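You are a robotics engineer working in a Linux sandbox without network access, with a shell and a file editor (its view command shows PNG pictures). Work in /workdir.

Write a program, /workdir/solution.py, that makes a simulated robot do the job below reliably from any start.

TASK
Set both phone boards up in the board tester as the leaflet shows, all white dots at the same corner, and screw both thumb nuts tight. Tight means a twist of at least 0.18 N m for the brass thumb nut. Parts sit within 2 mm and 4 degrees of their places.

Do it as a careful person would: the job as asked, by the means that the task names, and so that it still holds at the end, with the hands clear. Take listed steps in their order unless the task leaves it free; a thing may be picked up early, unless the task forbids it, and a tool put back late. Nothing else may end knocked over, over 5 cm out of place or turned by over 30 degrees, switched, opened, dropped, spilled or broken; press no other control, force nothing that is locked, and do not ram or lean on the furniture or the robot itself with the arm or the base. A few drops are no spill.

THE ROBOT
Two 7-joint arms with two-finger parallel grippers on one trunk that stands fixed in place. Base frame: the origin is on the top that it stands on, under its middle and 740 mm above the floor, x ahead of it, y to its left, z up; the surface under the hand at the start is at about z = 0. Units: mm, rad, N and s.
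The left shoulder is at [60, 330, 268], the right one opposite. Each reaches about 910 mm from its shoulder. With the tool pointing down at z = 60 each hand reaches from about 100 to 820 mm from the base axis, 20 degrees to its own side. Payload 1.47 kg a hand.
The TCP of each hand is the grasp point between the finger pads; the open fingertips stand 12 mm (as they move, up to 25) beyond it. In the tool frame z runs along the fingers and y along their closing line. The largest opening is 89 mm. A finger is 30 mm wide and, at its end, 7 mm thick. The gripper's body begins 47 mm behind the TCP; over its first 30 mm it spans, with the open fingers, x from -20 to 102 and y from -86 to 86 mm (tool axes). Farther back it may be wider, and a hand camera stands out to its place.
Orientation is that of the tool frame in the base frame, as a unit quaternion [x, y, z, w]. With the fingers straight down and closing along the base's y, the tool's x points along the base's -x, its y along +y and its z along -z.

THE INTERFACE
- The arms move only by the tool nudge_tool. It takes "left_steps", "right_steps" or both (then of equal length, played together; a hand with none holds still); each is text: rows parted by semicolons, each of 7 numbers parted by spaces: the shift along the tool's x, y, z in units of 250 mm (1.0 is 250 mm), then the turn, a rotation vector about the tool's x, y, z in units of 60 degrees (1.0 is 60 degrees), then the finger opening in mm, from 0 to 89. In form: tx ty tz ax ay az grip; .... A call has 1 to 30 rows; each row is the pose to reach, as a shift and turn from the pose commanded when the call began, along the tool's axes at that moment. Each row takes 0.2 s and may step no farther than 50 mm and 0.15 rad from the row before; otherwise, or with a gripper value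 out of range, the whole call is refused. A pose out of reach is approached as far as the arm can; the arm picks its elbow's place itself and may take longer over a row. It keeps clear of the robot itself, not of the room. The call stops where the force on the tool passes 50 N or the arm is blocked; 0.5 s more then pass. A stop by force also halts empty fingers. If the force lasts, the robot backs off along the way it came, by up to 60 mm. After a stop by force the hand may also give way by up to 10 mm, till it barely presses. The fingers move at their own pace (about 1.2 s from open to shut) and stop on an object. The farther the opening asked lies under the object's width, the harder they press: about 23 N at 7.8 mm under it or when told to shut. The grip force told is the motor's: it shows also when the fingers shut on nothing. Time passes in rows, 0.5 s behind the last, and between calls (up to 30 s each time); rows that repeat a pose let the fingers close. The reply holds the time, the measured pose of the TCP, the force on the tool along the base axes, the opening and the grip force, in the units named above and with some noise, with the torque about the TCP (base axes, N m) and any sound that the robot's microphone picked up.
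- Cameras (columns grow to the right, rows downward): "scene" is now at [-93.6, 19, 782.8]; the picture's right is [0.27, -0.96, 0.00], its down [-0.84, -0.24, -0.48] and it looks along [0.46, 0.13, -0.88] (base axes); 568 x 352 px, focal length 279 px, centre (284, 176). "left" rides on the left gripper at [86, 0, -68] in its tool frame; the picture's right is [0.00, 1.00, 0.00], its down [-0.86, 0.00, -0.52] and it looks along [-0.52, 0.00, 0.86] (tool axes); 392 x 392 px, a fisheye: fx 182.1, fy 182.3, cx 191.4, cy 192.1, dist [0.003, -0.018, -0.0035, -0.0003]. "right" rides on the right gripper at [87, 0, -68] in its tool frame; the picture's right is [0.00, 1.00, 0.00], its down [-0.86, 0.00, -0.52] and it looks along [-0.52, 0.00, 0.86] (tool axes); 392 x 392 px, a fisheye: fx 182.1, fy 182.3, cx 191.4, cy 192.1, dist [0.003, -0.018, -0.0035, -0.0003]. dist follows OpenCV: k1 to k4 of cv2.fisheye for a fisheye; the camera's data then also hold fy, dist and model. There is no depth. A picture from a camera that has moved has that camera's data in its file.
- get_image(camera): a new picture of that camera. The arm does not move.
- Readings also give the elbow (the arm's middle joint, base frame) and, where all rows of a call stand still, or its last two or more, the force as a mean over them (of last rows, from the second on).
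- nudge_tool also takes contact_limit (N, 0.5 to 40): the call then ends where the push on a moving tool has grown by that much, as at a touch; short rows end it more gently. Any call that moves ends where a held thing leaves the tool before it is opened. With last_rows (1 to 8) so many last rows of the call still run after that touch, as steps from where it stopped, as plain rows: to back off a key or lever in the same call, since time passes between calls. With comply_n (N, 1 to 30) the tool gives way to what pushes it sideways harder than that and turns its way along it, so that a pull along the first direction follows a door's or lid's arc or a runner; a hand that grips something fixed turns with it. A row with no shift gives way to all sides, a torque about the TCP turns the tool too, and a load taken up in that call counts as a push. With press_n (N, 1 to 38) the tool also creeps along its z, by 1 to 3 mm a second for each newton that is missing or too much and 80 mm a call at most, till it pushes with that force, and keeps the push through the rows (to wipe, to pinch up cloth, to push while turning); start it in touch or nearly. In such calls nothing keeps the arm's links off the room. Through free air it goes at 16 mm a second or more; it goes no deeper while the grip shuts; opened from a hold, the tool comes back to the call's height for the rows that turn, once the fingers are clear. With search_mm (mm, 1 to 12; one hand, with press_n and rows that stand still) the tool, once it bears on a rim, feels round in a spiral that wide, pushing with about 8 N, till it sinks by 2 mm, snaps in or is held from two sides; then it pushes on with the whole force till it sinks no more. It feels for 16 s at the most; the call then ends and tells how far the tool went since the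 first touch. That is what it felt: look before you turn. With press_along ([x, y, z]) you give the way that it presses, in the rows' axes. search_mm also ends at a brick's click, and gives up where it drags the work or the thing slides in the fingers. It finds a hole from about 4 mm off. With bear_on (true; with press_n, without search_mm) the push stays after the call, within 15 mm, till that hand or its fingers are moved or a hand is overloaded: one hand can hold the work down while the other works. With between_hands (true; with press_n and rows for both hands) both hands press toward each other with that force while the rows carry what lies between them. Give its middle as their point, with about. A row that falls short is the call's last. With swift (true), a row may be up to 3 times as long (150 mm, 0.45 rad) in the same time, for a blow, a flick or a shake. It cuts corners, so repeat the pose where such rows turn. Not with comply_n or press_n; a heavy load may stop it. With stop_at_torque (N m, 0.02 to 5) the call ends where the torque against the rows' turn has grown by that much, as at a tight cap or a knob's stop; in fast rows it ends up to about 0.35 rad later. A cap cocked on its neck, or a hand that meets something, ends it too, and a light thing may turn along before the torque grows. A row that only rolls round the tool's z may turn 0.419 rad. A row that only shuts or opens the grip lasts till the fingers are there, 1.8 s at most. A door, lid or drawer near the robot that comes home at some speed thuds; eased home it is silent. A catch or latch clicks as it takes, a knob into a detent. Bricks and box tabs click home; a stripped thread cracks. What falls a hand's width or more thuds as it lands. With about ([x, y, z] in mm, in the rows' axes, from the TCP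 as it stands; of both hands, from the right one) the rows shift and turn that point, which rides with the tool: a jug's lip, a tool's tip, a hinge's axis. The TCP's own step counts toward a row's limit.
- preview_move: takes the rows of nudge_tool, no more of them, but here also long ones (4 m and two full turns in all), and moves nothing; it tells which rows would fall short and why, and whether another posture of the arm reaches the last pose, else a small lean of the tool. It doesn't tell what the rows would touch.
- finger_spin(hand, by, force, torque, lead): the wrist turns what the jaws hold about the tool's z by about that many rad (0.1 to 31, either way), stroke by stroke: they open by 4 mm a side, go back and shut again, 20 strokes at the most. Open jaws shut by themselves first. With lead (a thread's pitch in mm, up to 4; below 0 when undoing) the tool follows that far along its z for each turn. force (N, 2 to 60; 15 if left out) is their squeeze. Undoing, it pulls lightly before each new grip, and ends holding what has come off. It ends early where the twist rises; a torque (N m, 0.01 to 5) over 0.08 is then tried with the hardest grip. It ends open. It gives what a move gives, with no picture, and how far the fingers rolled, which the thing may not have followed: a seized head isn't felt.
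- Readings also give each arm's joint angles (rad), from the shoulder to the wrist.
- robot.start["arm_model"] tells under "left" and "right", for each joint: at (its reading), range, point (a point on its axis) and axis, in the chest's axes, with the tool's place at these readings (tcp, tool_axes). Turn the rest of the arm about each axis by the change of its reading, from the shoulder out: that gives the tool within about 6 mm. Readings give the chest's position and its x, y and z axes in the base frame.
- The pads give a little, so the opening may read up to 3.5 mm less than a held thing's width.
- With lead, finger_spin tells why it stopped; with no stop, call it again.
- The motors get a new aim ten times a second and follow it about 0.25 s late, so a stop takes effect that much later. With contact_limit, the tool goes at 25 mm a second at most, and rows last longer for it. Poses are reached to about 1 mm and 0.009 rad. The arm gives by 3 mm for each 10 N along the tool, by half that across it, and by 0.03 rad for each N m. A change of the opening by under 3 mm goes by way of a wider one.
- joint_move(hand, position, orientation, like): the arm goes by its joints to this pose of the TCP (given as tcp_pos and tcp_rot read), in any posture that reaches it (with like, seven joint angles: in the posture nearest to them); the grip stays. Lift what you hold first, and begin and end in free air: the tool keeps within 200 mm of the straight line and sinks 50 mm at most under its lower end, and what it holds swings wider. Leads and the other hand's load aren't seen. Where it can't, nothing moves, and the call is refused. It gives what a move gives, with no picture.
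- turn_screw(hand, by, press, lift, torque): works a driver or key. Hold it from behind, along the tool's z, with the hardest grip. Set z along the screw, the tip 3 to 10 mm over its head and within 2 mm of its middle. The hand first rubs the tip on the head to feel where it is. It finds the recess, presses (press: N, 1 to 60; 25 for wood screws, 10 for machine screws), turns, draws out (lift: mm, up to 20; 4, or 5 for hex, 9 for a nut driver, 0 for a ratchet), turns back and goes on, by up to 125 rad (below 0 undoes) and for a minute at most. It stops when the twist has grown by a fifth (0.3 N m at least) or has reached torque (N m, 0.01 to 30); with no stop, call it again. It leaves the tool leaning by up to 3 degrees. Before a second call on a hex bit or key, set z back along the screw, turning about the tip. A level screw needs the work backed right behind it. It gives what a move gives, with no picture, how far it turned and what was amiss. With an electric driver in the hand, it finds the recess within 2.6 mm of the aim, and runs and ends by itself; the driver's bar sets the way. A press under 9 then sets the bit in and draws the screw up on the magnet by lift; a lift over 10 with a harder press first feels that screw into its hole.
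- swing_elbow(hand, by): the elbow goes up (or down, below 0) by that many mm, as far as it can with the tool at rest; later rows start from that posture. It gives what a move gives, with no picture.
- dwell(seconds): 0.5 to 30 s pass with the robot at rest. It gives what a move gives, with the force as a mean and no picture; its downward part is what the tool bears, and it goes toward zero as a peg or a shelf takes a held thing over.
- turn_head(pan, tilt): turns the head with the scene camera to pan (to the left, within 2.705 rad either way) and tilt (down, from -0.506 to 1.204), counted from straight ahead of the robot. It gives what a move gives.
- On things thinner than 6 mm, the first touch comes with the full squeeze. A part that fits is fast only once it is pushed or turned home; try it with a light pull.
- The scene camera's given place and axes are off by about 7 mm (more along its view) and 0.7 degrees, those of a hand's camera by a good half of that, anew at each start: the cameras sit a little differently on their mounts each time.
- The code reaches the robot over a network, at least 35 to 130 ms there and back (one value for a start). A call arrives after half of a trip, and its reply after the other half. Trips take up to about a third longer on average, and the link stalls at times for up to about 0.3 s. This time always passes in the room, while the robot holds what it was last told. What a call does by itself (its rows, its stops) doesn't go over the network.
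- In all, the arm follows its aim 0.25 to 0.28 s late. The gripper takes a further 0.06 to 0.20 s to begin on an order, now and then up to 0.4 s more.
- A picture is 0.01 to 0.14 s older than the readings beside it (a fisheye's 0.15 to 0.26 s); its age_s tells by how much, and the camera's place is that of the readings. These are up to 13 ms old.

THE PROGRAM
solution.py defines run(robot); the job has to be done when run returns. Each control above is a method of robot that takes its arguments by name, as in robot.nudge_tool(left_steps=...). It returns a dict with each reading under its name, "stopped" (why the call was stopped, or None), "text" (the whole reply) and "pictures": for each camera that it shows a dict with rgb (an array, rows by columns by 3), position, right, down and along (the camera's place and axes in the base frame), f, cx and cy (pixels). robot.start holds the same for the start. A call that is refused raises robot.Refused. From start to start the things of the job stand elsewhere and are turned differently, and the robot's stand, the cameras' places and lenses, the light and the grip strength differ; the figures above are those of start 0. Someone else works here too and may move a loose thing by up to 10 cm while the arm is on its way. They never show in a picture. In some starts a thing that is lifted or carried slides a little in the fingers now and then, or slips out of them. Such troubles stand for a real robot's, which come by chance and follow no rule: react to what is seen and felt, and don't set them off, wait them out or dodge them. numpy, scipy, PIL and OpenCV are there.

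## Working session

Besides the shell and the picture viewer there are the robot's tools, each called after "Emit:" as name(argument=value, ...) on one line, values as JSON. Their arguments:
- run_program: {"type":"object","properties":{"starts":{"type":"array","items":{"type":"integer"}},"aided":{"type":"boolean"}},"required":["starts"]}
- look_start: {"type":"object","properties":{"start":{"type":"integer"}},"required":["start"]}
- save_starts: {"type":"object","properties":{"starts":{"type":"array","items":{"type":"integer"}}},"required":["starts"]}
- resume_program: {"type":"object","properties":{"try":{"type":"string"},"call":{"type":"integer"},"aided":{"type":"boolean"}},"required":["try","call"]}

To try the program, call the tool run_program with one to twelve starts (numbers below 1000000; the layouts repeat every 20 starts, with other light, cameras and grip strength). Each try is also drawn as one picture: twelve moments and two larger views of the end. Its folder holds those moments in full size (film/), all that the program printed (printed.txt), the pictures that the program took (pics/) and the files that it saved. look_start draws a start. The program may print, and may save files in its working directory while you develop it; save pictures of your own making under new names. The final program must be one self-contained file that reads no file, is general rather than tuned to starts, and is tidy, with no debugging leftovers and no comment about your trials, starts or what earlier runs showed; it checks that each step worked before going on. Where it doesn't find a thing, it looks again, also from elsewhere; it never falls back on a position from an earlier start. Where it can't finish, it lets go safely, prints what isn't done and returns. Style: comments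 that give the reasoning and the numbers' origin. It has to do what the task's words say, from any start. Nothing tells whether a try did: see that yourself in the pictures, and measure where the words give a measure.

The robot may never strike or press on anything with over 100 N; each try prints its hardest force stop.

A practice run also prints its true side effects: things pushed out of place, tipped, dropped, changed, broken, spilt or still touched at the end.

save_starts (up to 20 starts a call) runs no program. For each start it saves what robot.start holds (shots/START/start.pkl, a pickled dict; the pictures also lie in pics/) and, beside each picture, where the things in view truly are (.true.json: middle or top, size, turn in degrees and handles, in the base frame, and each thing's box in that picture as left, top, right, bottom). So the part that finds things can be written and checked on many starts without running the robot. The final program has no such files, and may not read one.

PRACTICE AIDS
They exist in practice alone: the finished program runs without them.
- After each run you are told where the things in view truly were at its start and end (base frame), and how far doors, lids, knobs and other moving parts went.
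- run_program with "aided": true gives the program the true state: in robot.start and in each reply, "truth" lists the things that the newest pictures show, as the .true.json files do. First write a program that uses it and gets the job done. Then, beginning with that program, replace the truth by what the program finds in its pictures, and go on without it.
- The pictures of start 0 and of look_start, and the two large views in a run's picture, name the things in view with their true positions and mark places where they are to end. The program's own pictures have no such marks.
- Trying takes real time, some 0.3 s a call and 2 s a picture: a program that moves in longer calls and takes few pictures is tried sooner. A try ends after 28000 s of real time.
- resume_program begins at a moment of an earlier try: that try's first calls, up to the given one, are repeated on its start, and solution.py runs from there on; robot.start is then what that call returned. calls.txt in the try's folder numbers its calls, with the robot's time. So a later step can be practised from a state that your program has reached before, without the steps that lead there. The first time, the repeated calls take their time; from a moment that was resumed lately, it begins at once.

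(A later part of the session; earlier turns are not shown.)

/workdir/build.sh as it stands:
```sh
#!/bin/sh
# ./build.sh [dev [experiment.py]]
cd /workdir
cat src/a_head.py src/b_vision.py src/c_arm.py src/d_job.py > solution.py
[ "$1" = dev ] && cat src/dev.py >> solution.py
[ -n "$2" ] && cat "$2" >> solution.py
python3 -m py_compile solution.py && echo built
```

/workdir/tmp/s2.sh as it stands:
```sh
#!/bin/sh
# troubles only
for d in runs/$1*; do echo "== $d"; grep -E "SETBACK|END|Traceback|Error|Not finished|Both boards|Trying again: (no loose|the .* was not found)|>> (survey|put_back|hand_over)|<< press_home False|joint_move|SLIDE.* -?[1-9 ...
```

Emit:
run_program(starts=[40,41,43,48,49], aided=true)

```text
start 40: the program ran to its end; ended at 342 s after 310 calls; force stops 0; side effects: none; picture: runs/027_start40/film.png
truly, at the start (base frame, mm): tester base middle [256.0, 22.0, 29.0], turned 85.0 degrees; locating plate middle [370.0, 289.0, 22.0], turned -103.0 degrees; signal board middle [489.0, -83.0, 19.0], turned -101.0 degrees; pin plate middle [453.0, 270.0, 22.0], turned -103.0 degrees; logic board middle [418.0, -69.0, 19.0], turned -101.0 degrees; pressure plate middle [287.0, 308.0, 21.0], turned -103.0 degrees; brass thumb nut middle [241.0, -213.0, 8.0], turned -54.0 degrees; brass thumb nut middle [493.0, -173.0, 17.0], turned -91.0 degrees; board tester leaflet middle [659.0, 14.0, 133.0], turned -88.0 degrees; board rest middle [448.0, -103.0, 9.0], turned -101.0 degrees; plate rest middle [370.0, 289.0, 9.0], turned -103.0 degrees
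truly, at the end (base frame, mm): tester base middle [256.0, 22.0, 29.0], turned 85.0 degrees; locating plate middle [256.0, 23.0, 25.0], turned 85.0 degrees; pin plate middle [256.0, 22.0, 34.0], turned 85.0 degrees; logic board middle [256.0, 22.0, 37.0], turned 85.0 degrees; pressure plate middle [287.0, 308.0, 21.0], turned -103.0 degrees; brass thumb nut middle [241.0, -213.0, 8.0], turned -54.0 degrees; brass thumb nut middle [493.0, -173.0, 17.0], turned -91.0 degrees; board rest middle [448.0, -103.0, 9.0], turned -101.0 degrees; plate rest middle [370.0, 289.0, 9.0], turned -103.0 degrees; board tester leaflet middle [659.0, 14.0, 133.0], turned -88.0 degrees
                                                                                                  .                                                                                                                                                                                                                                                                                                                                                                                                               .                                                                                                                                                                                                                                                                                                                                                                                                               .                                                                                                                                                                                                                                                                                                                                                                                                               .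                                                                                                                                                                                                                                                                                                                                                                                                               .                                                                                                                                                                                                                                                                                                                                                                                                               .                                                                                                                                                                                                                                                                                                                                                                                                               .

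start 41: the program ran to its end; ended at 315 s after 294 calls; force stops 0; side effects: none; picture: runs/027_start41/film.png
truly, at the start (base frame, mm): tester base middle [305.0, 63.0, 29.0], turned -82.0 degrees; locating plate middle [334.0, 304.0, 22.0], turned -95.0 degrees; signal board middle [427.0, -123.0, 19.0], turned -98.0 degrees; pin plate middle [419.0, 296.0, 22.0], turned -95.0 degrees; logic board middle [356.0, -114.0, 19.0], turned -98.0 degrees; pressure plate middle [249.0, 312.0, 21.0], turned -95.0 degrees; brass thumb nut middle [158.0, -149.0, 8.0], turned -84.0 degrees; brass thumb nut middle [437.0, -215.0, 17.0], turned 73.0 degrees; board tester leaflet middle [589.0, -7.0, 133.0], turned -89.0 degrees; board rest middle [388.0, -146.0, 9.0], turned -98.0 degrees; plate rest middle [334.0, 304.0, 9.0], turned -95.0 degrees
truly, at the end (base frame, mm): tester base middle [305.0, 63.0, 29.0], turned -82.0 degrees; locating plate middle [305.0, 63.0, 25.0], turned -82.0 degrees; pin plate middle [306.0, 63.0, 34.0], turned -82.0 degrees; logic board middle [306.0, 63.0, 37.0], turned -82.0 degrees; pressure plate middle [249.0, 312.0, 21.0], turned -95.0 degrees; brass thumb nut middle [158.0, -149.0, 8.0], turned -84.0 degrees; brass thumb nut middle [437.0, -215.0, 17.0], turned 73.0 degrees; board rest middle [388.0, -146.0, 9.0], turned -98.0 degrees; board tester leaflet middle [589.0, -7.0, 133.0], turned -89.0 degrees; plate rest middle [334.0, 304.0, 9.0], turned -95.0 degrees
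                                                                                                  .                                                                                                                                                                                                                                                                                                                                                                                                               .                                                                                                                                                                                                                                                                                                                                                                                                               .                                                                                                                                                                                                                                                                                                                                                                                                               .                                                                                                                                                                                                                                                                                                                                                                                                               .                                                                                                                                                                                                                                                                                                                                                                                                               .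                                                                                                                                                                                                                                                                                                                                                                                                               .

start 43: the program ran to its end; ended at 304 s after 312 calls; force stops 0; side effects: none; picture: runs/027_start43/film.png
truly, at the start (base frame, mm): tester base middle [267.0, 104.0, 29.0], turned -160.0 degrees; locating plate middle [347.0, 304.0, 22.0], turned -106.0 degrees; signal board middle [359.0, -56.0, 19.0], turned -82.0 degrees; pin plate middle [429.0, 281.0, 22.0], turned -106.0 degrees; logic board middle [288.0, -66.0, 19.0], turned -82.0 degrees; pressure plate middle [265.0, 327.0, 21.0], turned -106.0 degrees; brass thumb nut middle [340.0, -150.0, 17.0], turned -162.0 degrees; brass thumb nut middle [493.0, -182.0, 8.0], turned 103.0 degrees; board rest middle [328.0, -89.0, 9.0], turned -82.0 degrees; board tester leaflet middle [633.0, 71.0, 133.0], turned -93.0 degrees; plate rest middle [347.0, 304.0, 9.0], turned -106.0 degrees; insulating tape middle [660.0, -450.0, 10.0], turned -90.0 degrees
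truly, at the end (base frame, mm): tester base middle [268.0, 104.0, 29.0], turned -160.0 degrees; locating plate middle [268.0, 105.0, 25.0], turned -160.0 degrees; pin plate middle [267.0, 104.0, 34.0], turned -160.0 degrees; logic board middle [267.0, 104.0, 37.0], turned -160.0 degrees; pressure plate middle [265.0, 327.0, 21.0], turned -106.0 degrees; brass thumb nut middle [340.0, -150.0, 17.0], turned -162.0 degrees; brass thumb nut middle [493.0, -182.0, 8.0], turned 103.0 degrees; board rest middle [328.0, -89.0, 9.0], turned -82.0 degrees; plate rest middle [347.0, 304.0, 9.0], turned -106.0 degrees; board tester leaflet middle [633.0, 71.0, 133.0], turned -93.0 degrees
                                                                                                  .                                                                                                                                                                                                                                                                                                                                                                                                               .                                                                                                                                                                                                                                                                                                                                                                                                               .                                                                                                                                                                                                                                                                                                                                                                                                               .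                                                                                                                                                                                                                                                                                                                                                                                                               .                                                                                                                                                                                                                                                                                                                                                                                                               .                                                                                                                                                                                                                                                                                                                                                                                                               .

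start 48: the program ran to its end; ended at 302 s after 288 calls; force stops 0; side effects: none; picture: runs/027_start48/film.png
truly, at the start (base frame, mm): tester base middle [368.0, 119.0, 29.0], turned 21.0 degrees; locating plate middle [339.0, 413.0, 22.0], turned -57.0 degrees; signal board middle [309.0, -21.0, 19.0], turned -85.0 degrees; pin plate middle [410.0, 459.0, 22.0], turned -57.0 degrees; logic board middle [237.0, -28.0, 19.0], turned -85.0 degrees; pressure plate middle [268.0, 366.0, 21.0], turned -57.0 degrees; brass thumb nut middle [323.0, -168.0, 8.0], turned 59.0 degrees; brass thumb nut middle [284.0, -119.0, 17.0], turned -139.0 degrees; board tester leaflet middle [599.0, 220.0, 133.0], turned -91.0 degrees; plate rest middle [339.0, 413.0, 9.0], turned -57.0 degrees; board rest middle [275.0, -53.0, 9.0], turned -85.0 degrees; insulating tape middle [610.0, -350.0, 10.0], turned -90.0 degrees
truly, at the end (base frame, mm): tester base middle [368.0, 119.0, 29.0], turned 21.0 degrees; locating plate middle [368.0, 119.0, 25.0], turned 20.0 degrees; pin plate middle [368.0, 120.0, 34.0], turned 21.0 degrees; logic board middle [368.0, 120.0, 37.0], turned 21.0 degrees; pressure plate middle [268.0, 366.0, 21.0], turned -57.0 degrees; brass thumb nut middle [323.0, -168.0, 8.0], turned 59.0 degrees; brass thumb nut middle [284.0, -119.0, 17.0], turned -139.0 degrees; board tester leaflet middle [599.0, 220.0, 133.0], turned -91.0 degrees; board rest middle [275.0, -53.0, 9.0], turned -85.0 degrees; plate rest middle [339.0, 413.0, 9.0], turned -57.0 degrees
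                                                                                                  .                                                                                                                                                                                                                                                                                                                                                                                                               .                                                                                                                                                                                                                                                                                                                                                                                                               .                                                                                                                                                                                                                                                                                                                                                                                                               .                                                                                                                                                                                                                                                                                                                                                                                                               .                                                                                                                                                                                                                                                                                                                                                                                                               .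                                                                                                                                                                                                                                                                                                                                                                                                               .

start 49: the program ran to its end; ended at 341 s after 312 calls; force stops 0; side effects: none; picture: runs/027_start49/film.png
truly, at the start (base frame, mm): tester base middle [334.0, 159.0, 29.0], turned -15.0 degrees; locating plate middle [339.0, 348.0, 22.0], turned -98.0 degrees; signal board middle [406.0, -4.0, 19.0], turned -100.0 degrees; pin plate middle [423.0, 337.0, 22.0], turned -98.0 degrees; logic board middle [335.0, 9.0, 19.0], turned -100.0 degrees; pressure plate middle [255.0, 360.0, 21.0], turned -98.0 degrees; brass thumb nut middle [242.0, -139.0, 8.0], turned 29.0 degrees; brass thumb nut middle [469.0, -148.0, 8.0], turned 112.0 degrees; board rest middle [366.0, -25.0, 9.0], turned -100.0 degrees; board tester leaflet middle [628.0, 66.0, 133.0], turned -83.0 degrees; plate rest middle [339.0, 348.0, 9.0], turned -98.0 degrees; insulating tape middle [660.0, -400.0, 10.0], turned -90.0 degrees
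truly, at the end (base frame, mm): tester base middle [334.0, 159.0, 29.0], turned -15.0 degrees; locating plate middle [334.0, 159.0, 25.0], turned -16.0 degrees; pin plate middle [334.0, 159.0, 34.0], turned -15.0 degrees; logic board middle [334.0, 159.0, 37.0], turned -15.0 degrees; pressure plate middle [255.0, 360.0, 21.0], turned -98.0 degrees; brass thumb nut middle [242.0, -139.0, 8.0], turned 29.0 degrees; brass thumb nut middle [469.0, -148.0, 8.0], turned 112.0 degrees; board rest middle [366.0, -25.0, 9.0], turned -100.0 degrees; plate rest middle [339.0, 348.0, 9.0], turned -98.0 degrees; board tester leaflet middle [628.0, 66.0, 133.0], turned -83.0 degrees
                                                                                                  .                                                                                                                                                                                                                                                                                                                                                                                                               .                                                                                                                                                                                                                                                                                                                                                                                                               .                                                                                                                                                                                                                                                                                                                                                                                                               .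                                                                                                                                                                                                                                                                                                                                                                                                               .                                                                                                                                                                                                                                                                                                                                                                                                               .                                                                                                                                                                                                                                                                                                                                                                                                               .
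```

```bash
cd /workdir; for d in runs/027*; do echo == $d; grep -E "OFFSET|OFF (signal|logic)|<< press_home|SETBACK|square_up|grip 20.0" $d/printed.txt | cut -c1-170; done
```

```text
== runs/027_start40
 121.9 OFFSET on purpose 0.0 -2.864959837471851 2.504781092573022
 144.2 OFF signal board [2.56 -1.76 0.00] yaw -2.80 tilt 0.0 q 0.43  TRUE [261.0, 24.0] yaw 87.0 tilt 0 z [29.0, 32.0]
 158.6 >> square_up signal board 
 169.9   grip 20.0 gap 19.8 force 0.1 F [0.8, -0.3, -1.0] z 55.7
 174.0 << press_home False
 176.6 OFF signal board [-0.32 0.17 -0.00] yaw -0.28 tilt 0.0 q 0.99  TRUE [256.0, 23.0] yaw 84.0 tilt 0 z [26.0, 29.0]
 188.3 << press_home True
 276.6 OFFSET on purpose -2.210684558871468 -1.7798701605871508 0.0
 299.8 OFF logic board [-0.18 1.98 0.00] yaw -0.10 tilt 0.0 q 0.61  TRUE [260.0, 21.0] yaw 84.0 tilt 8 z [35.0, 42.0]
 313.7 >> square_up logic board 
 321.0   grip 20.0 gap 19.6 force 0.1 F [-0.4, 0.2, -0.2] z 64.2
 325.0 << press_home False
 327.7 OFF logic board [-0.68 0.66 0.00] yaw 0.27 tilt 0.0 q 0.87  TRUE [256.0, 22.0] yaw 84.0 tilt 0 z [35.0, 38.0]
 338.9 << press_home True
== runs/027_start41
 112.5 OFFSET on purpose 2.9769162514378955 2.3374858528353686 3.0894525794333814
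 131.2 OFF signal board [1.99 1.58 0.00] yaw 3.42 tilt 0.0 q 0.95  TRUE [307.0, 60.0] yaw -78.0 tilt 4 z [26.0, 33.0]
 144.4 >> square_up signal board 
 151.5   grip 20.0 gap 20.2 force 0.1 F [1.0, 0.0, -0.4] z 55.0
 155.7 << press_home False
 158.4 OFF signal board [-0.68 -0.18 0.00] yaw 0.08 tilt 0.0 q 0.99  TRUE [305.0, 63.0] yaw -81.0 tilt 0 z [26.0, 29.0]
 170.3 << press_home True
 249.5 OFFSET on purpose 1.475987825388294 -2.8916169677261636 0.0
 268.2 OFF logic board [-0.68 -0.26 0.00] yaw 0.37 tilt 0.0 q 0.55  TRUE [302.0, 62.0] yaw -82.0 tilt 8 z [35.0, 42.0]
 281.0 >> square_up logic board 
 293.1   grip 20.0 gap 19.6 force 0.0 F [-0.2, -0.7, -0.1] z 65.2
 297.2 << press_home False
 299.8 OFF logic board [-0.18 0.52 0.00] yaw -0.12 tilt 0.0 q 0.75  TRUE [306.0, 63.0] yaw -82.0 tilt 0 z [35.0, 38.0]
 311.6 << press_home True
== runs/027_start43
  91.2 OFFSET on purpose 1.5691069327777356 -2.0596504551310093 0.0
 110.5 OFF signal board [0.48 -2.81 0.00] yaw 0.09 tilt 0.0 q 0.72  TRUE [265.0, 106.0] yaw -160.0 tilt 0 z [29.0, 32.0]
 122.7 >> square_up signal board 
 130.8   grip 20.0 gap 20.0 force 0.1 F [-0.6, -0.5, 0.5] z 55.6
 134.7 << press_home False
 136.9 OFF signal board [0.10 0.31 -0.00] yaw 0.17 tilt 0.0 q 1.00  TRUE [268.0, 104.0] yaw -160.0 tilt 0 z [26.0, 29.0]
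 148.3 << press_home True
 215.4 OFFSET on purpose -2.9739206258037543 -1.3509119919432246 2.5095125381435404
 237.0 OFF logic board [-3.64 -0.25 0.00] yaw -3.49 tilt 0.0 q 0.48  TRUE [269.0, 108.0] yaw -157.0 tilt 0 z [38.0, 41.0]
 248.9 >> square_up logic board 
 260.1   grip 20.0 gap 20.0 force 0.0 F [-0.4, 0.7, 2.5] z 65.3
 264.0 << press_home False
 266.2 OFF logic board [-2.21 -0.43 0.00] yaw 1.42 tilt 0.0 q 0.62  TRUE [269.0, 105.0] yaw -158.0 tilt 3 z [35.0, 41.0]
 277.7 >> square_up logic board 
 284.2   grip 20.0 gap 20.1 force 0.0 F [0.0, -0.1, -0.2] z 64.0
 288.0 << press_home False
 290.2 OFF logic board [0.71 0.37 0.00] yaw 0.09 tilt 0.0 q 0.87  TRUE [267.0, 104.0] yaw -160.0 tilt 0 z [35.0, 38.0]
 301.1 << press_home True
== runs/027_start48
 101.9 OFFSET on purpose 1.7840681504087696 -1.8034191978689167 3.929534702389139
 121.3 OFF signal board [-0.51 -1.98 0.00] yaw 2.71 tilt 0.0 q 0.78  TRUE [369.0, 118.0] yaw 23.0 tilt 7 z [26.0, 32.0]
 134.2 >> square_up signal board 
 142.8   grip 20.0 gap 19.6 force 0.0 F [-0.6, 0.0, -0.1] z 55.3
 146.8 << press_home False
 149.2 OFF signal board [-0.22 -0.14 -0.00] yaw 0.07 tilt 0.0 q 0.98  TRUE [368.0, 119.0] yaw 20.0 tilt 0 z [26.0, 29.0]
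 160.8 << press_home True
 238.8 OFFSET on purpose 1.3317770582566233 -2.1824804088251994 0.0
 261.4 OFF logic board [-0.58 -2.19 0.00] yaw -0.25 tilt 0.0 q 0.78  TRUE [369.0, 117.0] yaw 21.0 tilt 7 z [35.0, 42.0]
 274.0 >> square_up logic board 
 281.0   grip 20.0 gap 19.3 force 0.1 F [-0.1, -0.1, 0.4] z 64.2
 285.0 << press_home False
 287.4 OFF logic board [0.27 0.34 0.00] yaw 0.05 tilt 0.0 q 0.93  TRUE [368.0, 120.0] yaw 21.0 tilt 0 z [35.0, 38.0]
 299.1 << press_home True
== runs/027_start49
 121.7 OFFSET on purpose -1.6415524623606388 1.5858062718374841 0.0
 146.2 OFF signal board [-0.51 0.86 -0.00] yaw 1.84 tilt 0.0 q 0.98  TRUE [333.0, 160.0] yaw -14.0 tilt 3 z [26.0, 33.0]
 158.4 >> square_up signal board 
 168.2   grip 20.0 gap 19.4 force 0.0 F [0.0, -0.1, -0.6] z 55.5
 172.6 << press_home False
 175.2 OFF signal board [0.29 -0.20 -0.00] yaw -0.38 tilt 0.0 q 0.99  TRUE [334.0, 158.0] yaw -16.0 tilt 0 z [26.0, 29.0]
 187.5 << press_home True
 276.7 OFFSET on purpose 0.0 -2.7132341216609213 4.519922944098446
 299.2 OFF logic board [-0.56 0.02 0.00] yaw -2.94 tilt 0.0 q 0.68  TRUE [333.0, 157.0] yaw -12.0 tilt 7 z [35.0, 42.0]
 312.1 >> square_up logic board 
 319.6   grip 20.0 gap 19.8 force 0.1 F [0.0, -0.4, 0.3] z 64.4
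 323.7 << press_home False
 326.3 OFF logic board [0.14 0.02 0.00] yaw -0.21 tilt 0.0 q 0.93  TRUE [334.0, 159.0] yaw -15.0 tilt 0 z [35.0, 38.0]
 337.9 << press_home True
```

```bash
cd /workdir && ./build.sh dev
```

```text
built
```

Emit:
run_program(starts=[57,77,62,64,65], aided=true)

```text
start 57: the program ran to its end; ended at 911 s after 565 calls; force stops 0; side effects: none; picture: runs/028_start57/film.png
truly, at the start (base frame, mm): tester base middle [336.0, 132.0, 29.0], turned -118.0 degrees; locating plate middle [287.0, 378.0, 22.0], turned -97.0 degrees; signal board middle [362.0, -43.0, 19.0], turned -95.0 degrees; pin plate middle [372.0, 368.0, 22.0], turned -97.0 degrees; logic board middle [290.0, -36.0, 19.0], turned -95.0 degrees; pressure plate middle [203.0, 388.0, 21.0], turned -97.0 degrees; brass thumb nut middle [388.0, -151.0, 12.0], turned 118.0 degrees; brass thumb nut middle [405.0, -82.0, 12.0], turned -87.0 degrees; board rest middle [324.0, -68.0, 9.0], turned -95.0 degrees; board tester leaflet middle [559.0, 51.0, 133.0], turned -95.0 degrees; insulating tape middle [610.0, -350.0, 10.0], turned -90.0 degrees; plate rest middle [287.0, 378.0, 9.0], turned -97.0 degrees
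truly, at the end (base frame, mm): tester base middle [336.0, 132.0, 29.0], turned -118.0 degrees; locating plate middle [336.0, 132.0, 25.0], turned -118.0 degrees; pin plate middle [336.0, 133.0, 34.0], turned -118.0 degrees; logic board middle [335.0, 133.0, 37.0], turned -118.0 degrees; pressure plate middle [336.0, 133.0, 42.0], turned -118.0 degrees; brass thumb nut middle [358.0, 175.0, 54.0], turned -122.0 degrees; brass thumb nut middle [313.0, 90.0, 54.0], turned -157.0 degrees; board rest middle [324.0, -68.0, 9.0], turned -95.0 degrees; board tester leaflet middle [559.0, 51.0, 133.0], turned -95.0 degrees; plate rest middle [287.0, 378.0, 9.0], turned -97.0 degrees
                                                                                                  .                                                                                                                                                                                                                                                                                                                                                                                                               .                                                                                                                                                                                                                                                                                                                                                                                                               .                                                                                                                                                                                                                                                                                                                                                                                                               .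                                                                                                                                                                                                                                                                                                                                                                                                               .                                                                                                                                                                                                                                                                                                                                                                                                               .                                                                                                                                                                                                                                                                                                                                                                                                               .

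start 77: the program ran to its end; ended at 1002 s after 761 calls; force stops 0; side effects: none; picture: runs/028_start77/film.png
truly, at the start (base frame, mm): tester base middle [336.0, 132.0, 29.0], turned -118.0 degrees; locating plate middle [287.0, 378.0, 22.0], turned -97.0 degrees; signal board middle [362.0, -43.0, 19.0], turned -95.0 degrees; pin plate middle [372.0, 368.0, 22.0], turned -97.0 degrees; logic board middle [290.0, -36.0, 19.0], turned -95.0 degrees; pressure plate middle [203.0, 388.0, 21.0], turned -97.0 degrees; brass thumb nut middle [388.0, -151.0, 12.0], turned 118.0 degrees; brass thumb nut middle [405.0, -82.0, 12.0], turned -87.0 degrees; board tester leaflet middle [559.0, 51.0, 133.0], turned -95.0 degrees; board rest middle [324.0, -68.0, 9.0], turned -95.0 degrees; plate rest middle [287.0, 378.0, 9.0], turned -97.0 degrees
truly, at the end (base frame, mm): tester base middle [335.0, 133.0, 29.0], turned -118.0 degrees; locating plate middle [335.0, 133.0, 25.0], turned -118.0 degrees; pin plate middle [336.0, 132.0, 34.0], turned -118.0 degrees; logic board middle [336.0, 132.0, 37.0], turned -118.0 degrees; pressure plate middle [335.0, 133.0, 42.0], turned -118.0 degrees; brass thumb nut middle [358.0, 175.0, 54.0], turned -120.0 degrees; brass thumb nut middle [313.0, 90.0, 54.0], turned -150.0 degrees; board rest middle [323.0, -67.0, 9.0], turned -95.0 degrees; board tester leaflet middle [559.0, 51.0, 133.0], turned -95.0 degrees; plate rest middle [287.0, 378.0, 9.0], turned -97.0 degrees
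                                                                                                  .                                                                                                                                                                                                                                                                                                                                                                                                               .                                                                                                                                                                                                                                                                                                                                                                                                               .                                                                                                                                                                                                                                                                                                                                                                                                               .                                                                                                                                                                                                                                                                                                                                                                                                               .                                                                                                                                                                                                                                                                                                                                                                                                               .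                                                                                                                                                                                                                                                                                                                                                                                                               .

start 62: the program ran to its end; ended at 853 s after 519 calls; force stops 0; side effects: none; picture: runs/028_start62/film.png
truly, at the start (base frame, mm): tester base middle [133.0, 95.0, 29.0], turned 92.0 degrees; locating plate middle [325.0, 362.0, 22.0], turned -73.0 degrees; signal board middle [348.0, 65.0, 19.0], turned -89.0 degrees; pin plate middle [406.0, 387.0, 22.0], turned -73.0 degrees; logic board middle [276.0, 63.0, 19.0], turned -89.0 degrees; pressure plate middle [244.0, 336.0, 21.0], turned -73.0 degrees; brass thumb nut middle [388.0, -199.0, 8.0], turned 35.0 degrees; brass thumb nut middle [463.0, -48.0, 8.0], turned -25.0 degrees; board tester leaflet middle [609.0, 150.0, 133.0], turned -90.0 degrees; plate rest middle [325.0, 362.0, 9.0], turned -73.0 degrees; board rest middle [312.0, 36.0, 9.0], turned -89.0 degrees
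truly, at the end (base frame, mm): tester base middle [132.0, 95.0, 29.0], turned 91.0 degrees; locating plate middle [133.0, 95.0, 25.0], turned 91.0 degrees; pin plate middle [132.0, 95.0, 34.0], turned 91.0 degrees; logic board middle [132.0, 95.0, 37.0], turned 91.0 degrees; pressure plate middle [132.0, 95.0, 42.0], turned 91.0 degrees; brass thumb nut middle [131.0, 143.0, 54.0], turned -93.0 degrees; brass thumb nut middle [133.0, 47.0, 54.0], turned 148.0 degrees; board rest middle [312.0, 36.0, 9.0], turned -89.0 degrees; plate rest middle [325.0, 362.0, 9.0], turned -73.0 degrees
                                                                                                  .                                                                                                                                                                                                                                                                                                                                                                                                               .                                                                                                                                                                                                                                                                                                                                                                                                               .                                                                                                                                                                                                                                                                                                                                                                                                               .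                                                                                                                                                                                                                                                                                                                                                                                                               .                                                                                                                                                                                                                                                                                                                                                                                                               .                                                                                                                                                                                                                                                                                                                                                                                                               .

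start 64: the program ran to its end; ended at 872 s after 519 calls; force stops 0; side effects: none; picture: runs/028_start64/film.png
truly, at the start (base frame, mm): tester base middle [400.0, 205.0, 29.0], turned -5.0 degrees; locating plate middle [402.0, 369.0, 22.0], turned -100.0 degrees; signal board middle [294.0, 88.0, 19.0], turned -88.0 degrees; pin plate middle [486.0, 355.0, 22.0], turned -100.0 degrees; logic board middle [222.0, 86.0, 19.0], turned -88.0 degrees; pressure plate middle [318.0, 383.0, 21.0], turned -100.0 degrees; brass thumb nut middle [416.0, -96.0, 8.0], turned 134.0 degrees; brass thumb nut middle [488.0, -4.0, 8.0], turned -38.0 degrees; plate rest middle [402.0, 369.0, 9.0], turned -100.0 degrees; board tester leaflet middle [665.0, 200.0, 133.0], turned -91.0 degrees; board rest middle [259.0, 59.0, 9.0], turned -88.0 degrees; enamel mug middle [650.0, 700.0, 40.0], turned 60.0 degrees; insulating tape middle [660.0, -300.0, 10.0], turned -90.0 degrees
truly, at the end (base frame, mm): tester base middle [401.0, 205.0, 29.0], turned -5.0 degrees; locating plate middle [401.0, 205.0, 25.0], turned -5.0 degrees; pin plate middle [401.0, 205.0, 34.0], turned -5.0 degrees; logic board middle [401.0, 205.0, 37.0], turned -5.0 degrees; pressure plate middle [401.0, 205.0, 42.0], turned -5.0 degrees; brass thumb nut middle [448.0, 201.0, 54.0], turned 73.0 degrees; brass thumb nut middle [353.0, 210.0, 54.0], turned 70.0 degrees; board tester leaflet middle [665.0, 200.0, 133.0], turned -91.0 degrees; plate rest middle [402.0, 369.0, 9.0], turned -100.0 degrees; board rest middle [259.0, 59.0, 9.0], turned -88.0 degrees
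                                                                                                  .                                                                                                                                                                                                                                                                                                                                                                                                               .                                                                                                                                                                                                                                                                                                                                                                                                               .                                                                                                                                                                                                                                                                                                                                                                                                               .                                                                                                                                                                                                                                                                                                                                                                                                               .                                                                                                                                                                                                                                                                                                                                                                                                               .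                                                                                                                                                                                                                                                                                                                                                                                                               .

start 65: the program ran to its end; ended at 1120 s after 746 calls; force stops 0; side effects: none; picture: runs/028_start65/film.png
truly, at the start (base frame, mm): tester base middle [398.0, 79.0, 29.0], turned 173.0 degrees; locating plate middle [409.0, 236.0, 22.0], turned -95.0 degrees; signal board middle [464.0, -45.0, 19.0], turned -65.0 degrees; pin plate middle [494.0, 229.0, 22.0], turned -95.0 degrees; logic board middle [398.0, -75.0, 19.0], turned -65.0 degrees; pressure plate middle [325.0, 243.0, 21.0], turned -95.0 degrees; brass thumb nut middle [205.0, -55.0, 8.0], turned -102.0 degrees; brass thumb nut middle [533.0, -56.0, 13.0], turned 108.0 degrees; board rest middle [443.0, -86.0, 9.0], turned -65.0 degrees; plate rest middle [409.0, 236.0, 9.0], turned -95.0 degrees; board tester leaflet middle [658.0, 35.0, 133.0], turned -89.0 degrees
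truly, at the end (base frame, mm): tester base middle [398.0, 81.0, 29.0], turned 173.0 degrees; locating plate middle [398.0, 80.0, 25.0], turned 172.0 degrees; pin plate middle [398.0, 80.0, 34.0], turned 172.0 degrees; logic board middle [398.0, 80.0, 37.0], turned 172.0 degrees; pressure plate middle [398.0, 81.0, 42.0], turned 172.0 degrees; brass thumb nut middle [446.0, 74.0, 54.0], turned 118.0 degrees; brass thumb nut middle [350.0, 87.0, 54.0], turned 5.0 degrees; plate rest middle [409.0, 236.0, 9.0], turned -95.0 degrees; board rest middle [443.0, -86.0, 9.0], turned -65.0 degrees; board tester leaflet middle [658.0, 35.0, 133.0], turned -89.0 degrees
                                                                                                  .                                                                                                                                                                                                                                                                                                                                                                                                               .                                                                                                                                                                                                                                                                                                                                                                                                               .                                                                                                                                                                                                                                                                                                                                                                                                               .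                                                                                                                                                                                                                                                                                                                                                                                                               .                                                                                                                                                                                                                                                                                                                                                                                                               .                                                                                                                                                                                                                                                                                                                                                                                                               .
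```

```bash
cd /workdir; tmp/s2.sh 028 150; grep -h "finger_spin" -A1 runs/028_start57/printed.txt | cut -c1-420
```

```text
== runs/028_start57
 300.4 >> put_back
 460.3 >> put_back
Both boards are set up in the tester and both thumb nuts are tight.
 911.2 END real 913 s, calls 565, looks 56
== runs/028_start62
Both boards are set up in the tester and both thumb nuts are tight.
 852.8 END real 866 s, calls 519, looks 50
== runs/028_start64
 207.0 >> survey -0.8
Both boards are set up in the tester and both thumb nuts are tight.
 871.5 END real 859 s, calls 519, looks 55
== runs/028_start65
  66.5 SLIDE locating plate [-0.02 0.00 -4.92] yaw 0.00 tilt 0.0 q 0.99
 161.8 << press_home False
 380.6 SETBACK the left arm stopped: the held thing left the tool
 411.6 >> put_back
 451.3 >> put_back
 494.6 SETBACK the left arm stopped: the held thing left the tool
 651.3 >> put_back
 697.0 SLIDE thumb nut [0.00 -0.01 -6.33] yaw -0.00 tilt 0.0 q 1.00
Both boards are set up in the tester and both thumb nuts are tight.
1120.0 END real 1018 s, calls 746, looks 71
== runs/028_start77
  57.0 SLIDE locating plate [-0.01 0.00 -7.46] yaw -0.00 tilt 0.2 q 0.95
 262.3 SETBACK the pressure plate slipped out of the fingers
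 314.2 SETBACK the pressure plate slipped out of the fingers
 412.8 >> put_back
 572.8 >> put_back
Both boards are set up in the tester and both thumb nuts are tight.
1002.3 END real 958 s, calls 761, looks 68
 420.7 #348 finger_spin {'hand': 'left', 'by': 18.84955592153876, 'torque': 0.3, 'lead': np.float64(1.0)} 
      t: 420.7 | left_tcp_pos: [358.4, 175.0, 78.2] | left_tcp_rot: [-0.345, 0.938, 0.002, -0.001] | left_wrist_force: [0.3, -0.3, 0.2] | left_mean force: [0.15, -0.14, -0.02] | left_wrist_torque: [-0.02, 0.0, 0.03] | left_finger_gap: 38.5 | left_finger_force: 0.0 | left_joint angles: [1.103, -0.195, -0.649, 2.702, -0.211, 0.611, -1.799] | left_elbow: [81.4, 357.4, 563.0] | fingers rolled: 18.85 | strokes: 7
--
 577.3 #435 finger_spin {'hand': 'left', 'by': 31, 'torque': 0.3, 'lead': np.float64(1.0)} 
      t: 577.3 | left_tcp_pos: [312.9, 90.1, 77.3] | left_tcp_rot: [0.217, 0.976, -0.005, 0.005] | left_wrist_force: [-1.0, -0.9, 0.3] | left_mean force: [0.15, 0.02, -0.71] | left_wrist_torque: [0.01, -0.01, 0.0] | left_finger_gap: 38.4 | left_finger_force: 0.0 | left_joint angles: [0.703, -0.127, 0.058, 2.681, 0.017, 0.574, -2.834] | left_elbow: [67.3, 319.5, 565.5] | fingers rolled: 19.722 | strokes: 7
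--
 663.1 #454 finger_spin {'hand': 'left', 'by': 31, 'torque': 0.3, 'lead': np.float64(1.0)} 
      t: 663.1 | left_tcp_pos: [313.5, 89.6, 77.1] | left_tcp_rot: [0.129, 0.992, 0.005, -0.001] | left_wrist_force: [-0.1, 0.8, -0.5] | left_mean force: [0.14, -0.02, -0.22] | left_wrist_torque: [0.02, -0.01, 0.01] | left_finger_gap: 38.6 | left_finger_force: 0.1 | left_joint angles: [0.585, -0.113, 0.182, 2.66, 0.023, 0.6, -2.655] | left_elbow: [69.8, 311.7, 565.4] | fingers rolled: 19.548 | strokes: 7
--
 720.2 #474 finger_spin {'hand': 'left', 'by': 31, 'torque': 0.3, 'lead': np.float64(1.0)} 
      t: 720.2 | left_tcp_pos: [313.7, 89.6, 78.5] | left_tcp_rot: [0.957, -0.292, -0.004, -0.001] | left_wrist_force: [-0.8, 0.0, -0.4] | left_mean force: [0.1, -0.04, -0.14] | left_wrist_torque: [0.02, -0.01, -0.04] | left_finger_gap: 39.0 | left_finger_force: 0.2 | left_joint angles: [0.223, -0.134, 0.548, 2.656, 0.126, 0.613, 0.073] | left_elbow: [56.9, 301.5, 563.7] | fingers rolled: 3.91 | strokes: 5 | stopped:
--
 814.5 #502 finger_spin {'hand': 'left', 'by': 31, 'torque': 0.3, 'lead': np.float64(1.0)} 
      t: 814.5 | left_tcp_pos: [358.6, 175.0, 75.9] | left_tcp_rot: [-0.661, 0.75, 0.0, -0.004] | left_wrist_force: [0.6, 0.5, 0.2] | left_mean force: [-0.06, 0.1, 0.06] | left_wrist_torque: [0.0, -0.01, 0.01] | left_finger_gap: 38.5 | left_finger_force: 0.0 | left_joint angles: [0.346, -0.155, 0.136, 2.71, 0.054, 0.588, -1.262] | left_elbow: [62.5, 321.6, 566.0] | fingers rolled: 14.661 | strokes: 9 | stopped: it tu
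--
 862.8 #521 finger_spin {'hand': 'left', 'by': 31, 'torque': 0.3, 'lead': np.float64(1.0)} 
      t: 862.8 | left_tcp_pos: [358.5, 174.2, 79.4] | left_tcp_rot: [0.903, -0.429, 0.0, -0.001] | left_wrist_force: [0.6, -0.3, -0.7] | left_mean force: [-0.03, 0.04, 0.18] | left_wrist_torque: [-0.01, -0.04, 0.01] | left_finger_gap: 39.5 | left_finger_force: 0.1 | left_joint angles: [0.223, -0.171, 0.269, 2.709, 0.079, 0.6, -0.463] | left_elbow: [54.5, 316.3, 564.6] | fingers rolled: 4.259 | strokes: 4 | stopped: t
--
 900.2 #551 finger_spin {'hand': 'left', 'by': 31, 'torque': 0.22, 'lead': np.float64(1.0)} 
      t: 900.2 | left_tcp_pos: [313.8, 90.1, 79.8] | left_tcp_rot: [0.998, 0.059, 0.004, 0.003] | left_wrist_force: [-1.0, -0.2, -0.1] | left_mean force: [-0.08, 0.07, -0.07] | left_wrist_torque: [-0.01, 0.01, 0.01] | left_finger_gap: 39.3 | left_finger_force: 0.0 | left_joint angles: [0.175, -0.155, 0.602, 2.672, 0.155, 0.595, 0.763] | left_elbow: [51.2, 300.0, 565.7] | fingers rolled: 0.297 | strokes: 2 | stopped: 
```

Emit:
run_program(starts=[60,61,63,66,67], aided=true)

```text
start 60: the program ran to its end; ended at 902 s after 603 calls; force stops 0; side effects: none; picture: runs/029_start60/film.png
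truly, at the start (base frame, mm): tester base middle [256.0, 22.0, 29.0], turned 85.0 degrees; locating plate middle [370.0, 289.0, 22.0], turned -103.0 degrees; signal board middle [489.0, -83.0, 19.0], turned -101.0 degrees; pin plate middle [453.0, 270.0, 22.0], turned -103.0 degrees; logic board middle [418.0, -69.0, 19.0], turned -101.0 degrees; pressure plate middle [287.0, 308.0, 21.0], turned -103.0 degrees; brass thumb nut middle [241.0, -213.0, 8.0], turned -54.0 degrees; brass thumb nut middle [493.0, -173.0, 17.0], turned -91.0 degrees; board tester leaflet middle [659.0, 14.0, 133.0], turned -88.0 degrees; board rest middle [448.0, -103.0, 9.0], turned -101.0 degrees; plate rest middle [370.0, 289.0, 9.0], turned -103.0 degrees; insulating tape middle [660.0, -450.0, 10.0], turned -90.0 degrees
truly, at the end (base frame, mm): tester base middle [256.0, 23.0, 29.0], turned 84.0 degrees; locating plate middle [256.0, 23.0, 25.0], turned 84.0 degrees; pin plate middle [256.0, 22.0, 34.0], turned 84.0 degrees; logic board middle [256.0, 22.0, 37.0], turned 84.0 degrees; pressure plate middle [256.0, 23.0, 42.0], turned 84.0 degrees; brass thumb nut middle [261.0, 71.0, 54.0], turned -143.0 degrees; brass thumb nut middle [251.0, -25.0, 54.0], turned -19.0 degrees; plate rest middle [370.0, 289.0, 9.0], turned -103.0 degrees; board rest middle [448.0, -103.0, 9.0], turned -101.0 degrees; board tester leaflet middle [659.0, 14.0, 133.0], turned -88.0 degrees
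                                                                                                  .                                                                                                                                                                                                                                                                                                                                                                                                               .                                                                                                                                                                                                                                                                                                                                                                                                               .                                                                                                                                                                                                                                                                                                                                                                                                               .                                                                                                                                                                                                                                                                                                                                                                                                               .                                                                                                                                                                                                                                                                                                                                                                                                               .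                                                                                                                                                                                                                                                                                                                                                                                                               .

start 61: the program ran to its end; ended at 940 s after 562 calls; force stops 0; side effects: none; picture: runs/029_start61/film.png
truly, at the start (base frame, mm): tester base middle [305.0, 63.0, 29.0], turned -82.0 degrees; locating plate middle [334.0, 304.0, 22.0], turned -95.0 degrees; signal board middle [427.0, -123.0, 19.0], turned -98.0 degrees; pin plate middle [419.0, 296.0, 22.0], turned -95.0 degrees; logic board middle [356.0, -114.0, 19.0], turned -98.0 degrees; pressure plate middle [249.0, 312.0, 21.0], turned -95.0 degrees; brass thumb nut middle [158.0, -149.0, 8.0], turned -84.0 degrees; brass thumb nut middle [437.0, -215.0, 17.0], turned 73.0 degrees; board tester leaflet middle [589.0, -7.0, 133.0], turned -89.0 degrees; plate rest middle [334.0, 304.0, 9.0], turned -95.0 degrees; insulating tape middle [660.0, -450.0, 10.0], turned -90.0 degrees; board rest middle [388.0, -146.0, 9.0], turned -98.0 degrees
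truly, at the end (base frame, mm): tester base middle [305.0, 63.0, 29.0], turned -82.0 degrees; locating plate middle [305.0, 63.0, 25.0], turned -82.0 degrees; pin plate middle [305.0, 63.0, 34.0], turned -82.0 degrees; logic board middle [305.0, 63.0, 37.0], turned -82.0 degrees; pressure plate middle [305.0, 63.0, 42.0], turned -82.0 degrees; brass thumb nut middle [312.0, 16.0, 54.0], turned -43.0 degrees; brass thumb nut middle [298.0, 111.0, 54.0], turned -100.0 degrees; board rest middle [388.0, -146.0, 9.0], turned -98.0 degrees; board tester leaflet middle [589.0, -7.0, 133.0], turned -89.0 degrees; plate rest middle [334.0, 304.0, 9.0], turned -95.0 degrees
                                                                                                  .                                                                                                                                                                                                                                                                                                                                                                                                               .                                                                                                                                                                                                                                                                                                                                                                                                               .                                                                                                                                                                                                                                                                                                                                                                                                               .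                                                                                                                                                                                                                                                                                                                                                                                                               .                                                                                                                                                                                                                                                                                                                                                                                                               .                                                                                                                                                                                                                                                                                                                                                                                                               .

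start 63: the program ran to its end; ended at 863 s after 495 calls; force stops 0; side effects: none; picture: runs/029_start63/film.png
truly, at the start (base frame, mm): tester base middle [267.0, 104.0, 29.0], turned -160.0 degrees; locating plate middle [347.0, 304.0, 22.0], turned -106.0 degrees; signal board middle [359.0, -56.0, 19.0], turned -82.0 degrees; pin plate middle [429.0, 281.0, 22.0], turned -106.0 degrees; logic board middle [288.0, -66.0, 19.0], turned -82.0 degrees; pressure plate middle [265.0, 327.0, 21.0], turned -106.0 degrees; brass thumb nut middle [340.0, -150.0, 17.0], turned -162.0 degrees; brass thumb nut middle [493.0, -182.0, 8.0], turned 103.0 degrees; board rest middle [328.0, -89.0, 9.0], turned -82.0 degrees; board tester leaflet middle [633.0, 71.0, 133.0], turned -93.0 degrees; plate rest middle [347.0, 304.0, 9.0], turned -106.0 degrees
truly, at the end (base frame, mm): tester base middle [267.0, 105.0, 29.0], turned -160.0 degrees; locating plate middle [267.0, 105.0, 25.0], turned -160.0 degrees; pin plate middle [267.0, 105.0, 34.0], turned -160.0 degrees; logic board middle [267.0, 105.0, 37.0], turned -160.0 degrees; pressure plate middle [267.0, 106.0, 42.0], turned -160.0 degrees; brass thumb nut middle [312.0, 122.0, 54.0], turned 28.0 degrees; brass thumb nut middle [222.0, 89.0, 54.0], turned -161.0 degrees; board rest middle [328.0, -89.0, 9.0], turned -82.0 degrees; plate rest middle [347.0, 304.0, 9.0], turned -106.0 degrees; board tester leaflet middle [633.0, 71.0, 133.0], turned -93.0 degrees
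                                                                                                  .                                                                                                                                                                                                                                                                                                                                                                                                               .                                                                                                                                                                                                                                                                                                                                                                                                               .                                                                                                                                                                                                                                                                                                                                                                                                               .                                                                                                                                                                                                                                                                                                                                                                                                               .                                                                                                                                                                                                                                                                                                                                                                                                               .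                                                                                                                                                                                                                                                                                                                                                                                                               .

start 66: the program ran to its end; ended at 994 s after 707 calls; force stops 0; side effects: none; picture: runs/029_start66/film.png
truly, at the start (base frame, mm): tester base middle [330.0, 229.0, 29.0], turned -13.0 degrees; locating plate middle [308.0, 430.0, 22.0], turned -68.0 degrees; signal board middle [283.0, 100.0, 19.0], turned -78.0 degrees; pin plate middle [387.0, 461.0, 22.0], turned -68.0 degrees; logic board middle [213.0, 85.0, 19.0], turned -78.0 degrees; pressure plate middle [229.0, 399.0, 21.0], turned -68.0 degrees; brass thumb nut middle [310.0, -146.0, 8.0], turned -64.0 degrees; brass thumb nut middle [460.0, -101.0, 8.0], turned -129.0 degrees; board tester leaflet middle [644.0, 93.0, 133.0], turned -90.0 degrees; plate rest middle [308.0, 430.0, 9.0], turned -68.0 degrees; board rest middle [254.0, 65.0, 9.0], turned -78.0 degrees; enamel mug middle [650.0, 700.0, 40.0], turned 60.0 degrees
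truly, at the end (base frame, mm): tester base middle [330.0, 229.0, 29.0], turned -13.0 degrees; locating plate middle [330.0, 229.0, 25.0], turned -13.0 degrees; pin plate middle [330.0, 229.0, 34.0], turned -13.0 degrees; logic board middle [330.0, 229.0, 37.0], turned -13.0 degrees; pressure plate middle [330.0, 229.0, 42.0], turned -13.0 degrees; brass thumb nut middle [283.0, 240.0, 54.0], turned 85.0 degrees; brass thumb nut middle [377.0, 218.0, 54.0], turned 55.0 degrees; board rest middle [254.0, 65.0, 9.0], turned -78.0 degrees; plate rest middle [308.0, 430.0, 9.0], turned -68.0 degrees; board tester leaflet middle [644.0, 93.0, 133.0], turned -90.0 degrees
                                                                                                  .                                                                                                                                                                                                                                                                                                                                                                                                               .                                                                                                                                                                                                                                                                                                                                                                                                               .                                                                                                                                                                                                                                                                                                                                                                                                               .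                                                                                                                                                                                                                                                                                                                                                                                                               .                                                                                                                                                                                                                                                                                                                                                                                                               .                                                                                                                                                                                                                                                                                                                                                                                                               .

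start 67: the program ran to its end; ended at 850 s after 562 calls; force stops 0; side effects: none; picture: runs/029_start67/film.png
truly, at the start (base frame, mm): tester base middle [416.0, 72.0, 29.0], turned -21.0 degrees; locating plate middle [258.0, 283.0, 22.0], turned -101.0 degrees; signal board middle [386.0, -67.0, 19.0], turned -76.0 degrees; pin plate middle [342.0, 267.0, 22.0], turned -101.0 degrees; logic board middle [317.0, -85.0, 19.0], turned -76.0 degrees; pressure plate middle [175.0, 299.0, 21.0], turned -101.0 degrees; brass thumb nut middle [326.0, -172.0, 17.0], turned 59.0 degrees; brass thumb nut middle [483.0, -89.0, 8.0], turned -33.0 degrees; board tester leaflet middle [640.0, 98.0, 133.0], turned -88.0 degrees; board rest middle [358.0, -103.0, 9.0], turned -76.0 degrees; plate rest middle [258.0, 283.0, 9.0], turned -101.0 degrees; insulating tape middle [660.0, -400.0, 10.0], turned -90.0 degrees
truly, at the end (base frame, mm): tester base middle [417.0, 72.0, 29.0], turned -21.0 degrees; locating plate middle [417.0, 72.0, 25.0], turned -21.0 degrees; pin plate middle [417.0, 72.0, 34.0], turned -21.0 degrees; logic board middle [416.0, 72.0, 37.0], turned -21.0 degrees; pressure plate middle [417.0, 72.0, 42.0], turned -21.0 degrees; brass thumb nut middle [372.0, 90.0, 54.0], turned 149.0 degrees; brass thumb nut middle [461.0, 55.0, 54.0], turned -16.0 degrees; board tester leaflet middle [640.0, 98.0, 133.0], turned -88.0 degrees; board rest middle [358.0, -103.0, 9.0], turned -76.0 degrees; plate rest middle [258.0, 283.0, 9.0], turned -101.0 degrees
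                                                                                                  .                                                                                                                                                                                                                                                                                                                                                                                                               .                                                                                                                                                                                                                                                                                                                                                                                                               .                                                                                                                                                                                                                                                                                                                                                                                                               .                                                                                                                                                                                                                                                                                                                                                                                                               .                                                                                                                                                                                                                                                                                                                                                                                                               .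                                                                                                                                                                                                                                                                                                                                                                                                               .
```

```bash
cd /workdir; tmp/s2.sh 029 150
```

```text
== runs/029_start60
  59.6 SETBACK the locating plate slipped out of the fingers
 160.9 SLIDE signal board [-0.01 0.00 -2.25] yaw 0.00 tilt 0.0 q 0.84
 323.1 << press_home False
Both boards are set up in the tester and both thumb nuts are tight.
 901.8 END real 611 s, calls 603, looks 57
== runs/029_start61
 241.7 SLIDE logic board [0.18 0.00 -6.64] yaw -0.00 tilt 0.0 q 0.77
 433.1 >> survey -0.8
 478.1 SETBACK the thumb nut slipped out of the fingers
Both boards are set up in the tester and both thumb nuts are tight.
 940.3 END real 643 s, calls 562, looks 58
== runs/029_start63
 206.5 SLIDE logic board [-0.01 0.00 -3.72] yaw 0.00 tilt 0.0 q 0.88
Both boards are set up in the tester and both thumb nuts are tight.
 862.6 END real 594 s, calls 495, looks 50
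== runs/029_start66
 430.0 SETBACK the thumb nut slipped out of the fingers
 460.8 >> put_back
 496.5 >> put_back
 536.8 SETBACK the thumb nut slipped out of the fingers
 564.0 >> put_back
 603.1 >> put_back
 648.5 SLIDE thumb nut [-0.00 0.01 -2.73] yaw -0.00 tilt 0.0 q 1.00
Both boards are set up in the tester and both thumb nuts are tight.
 994.1 END real 678 s, calls 707, looks 70
== runs/029_start67
 115.2 SLIDE signal board [-0.00 0.00 -6.08] yaw -0.00 tilt 0.0 q 0.96
 177.3 SLIDE pin plate [-0.03 -0.00 -6.07] yaw -0.00 tilt 0.3 q 0.96
 260.8 >> survey -0.8
 312.4 SLIDE pressure plate [-0.01 0.00 -2.44] yaw -0.00 tilt 3.6 q 0.95
Both boards are set up in the tester and both thumb nuts are tight.
 850.4 END real 594 s, calls 562, looks 54
```

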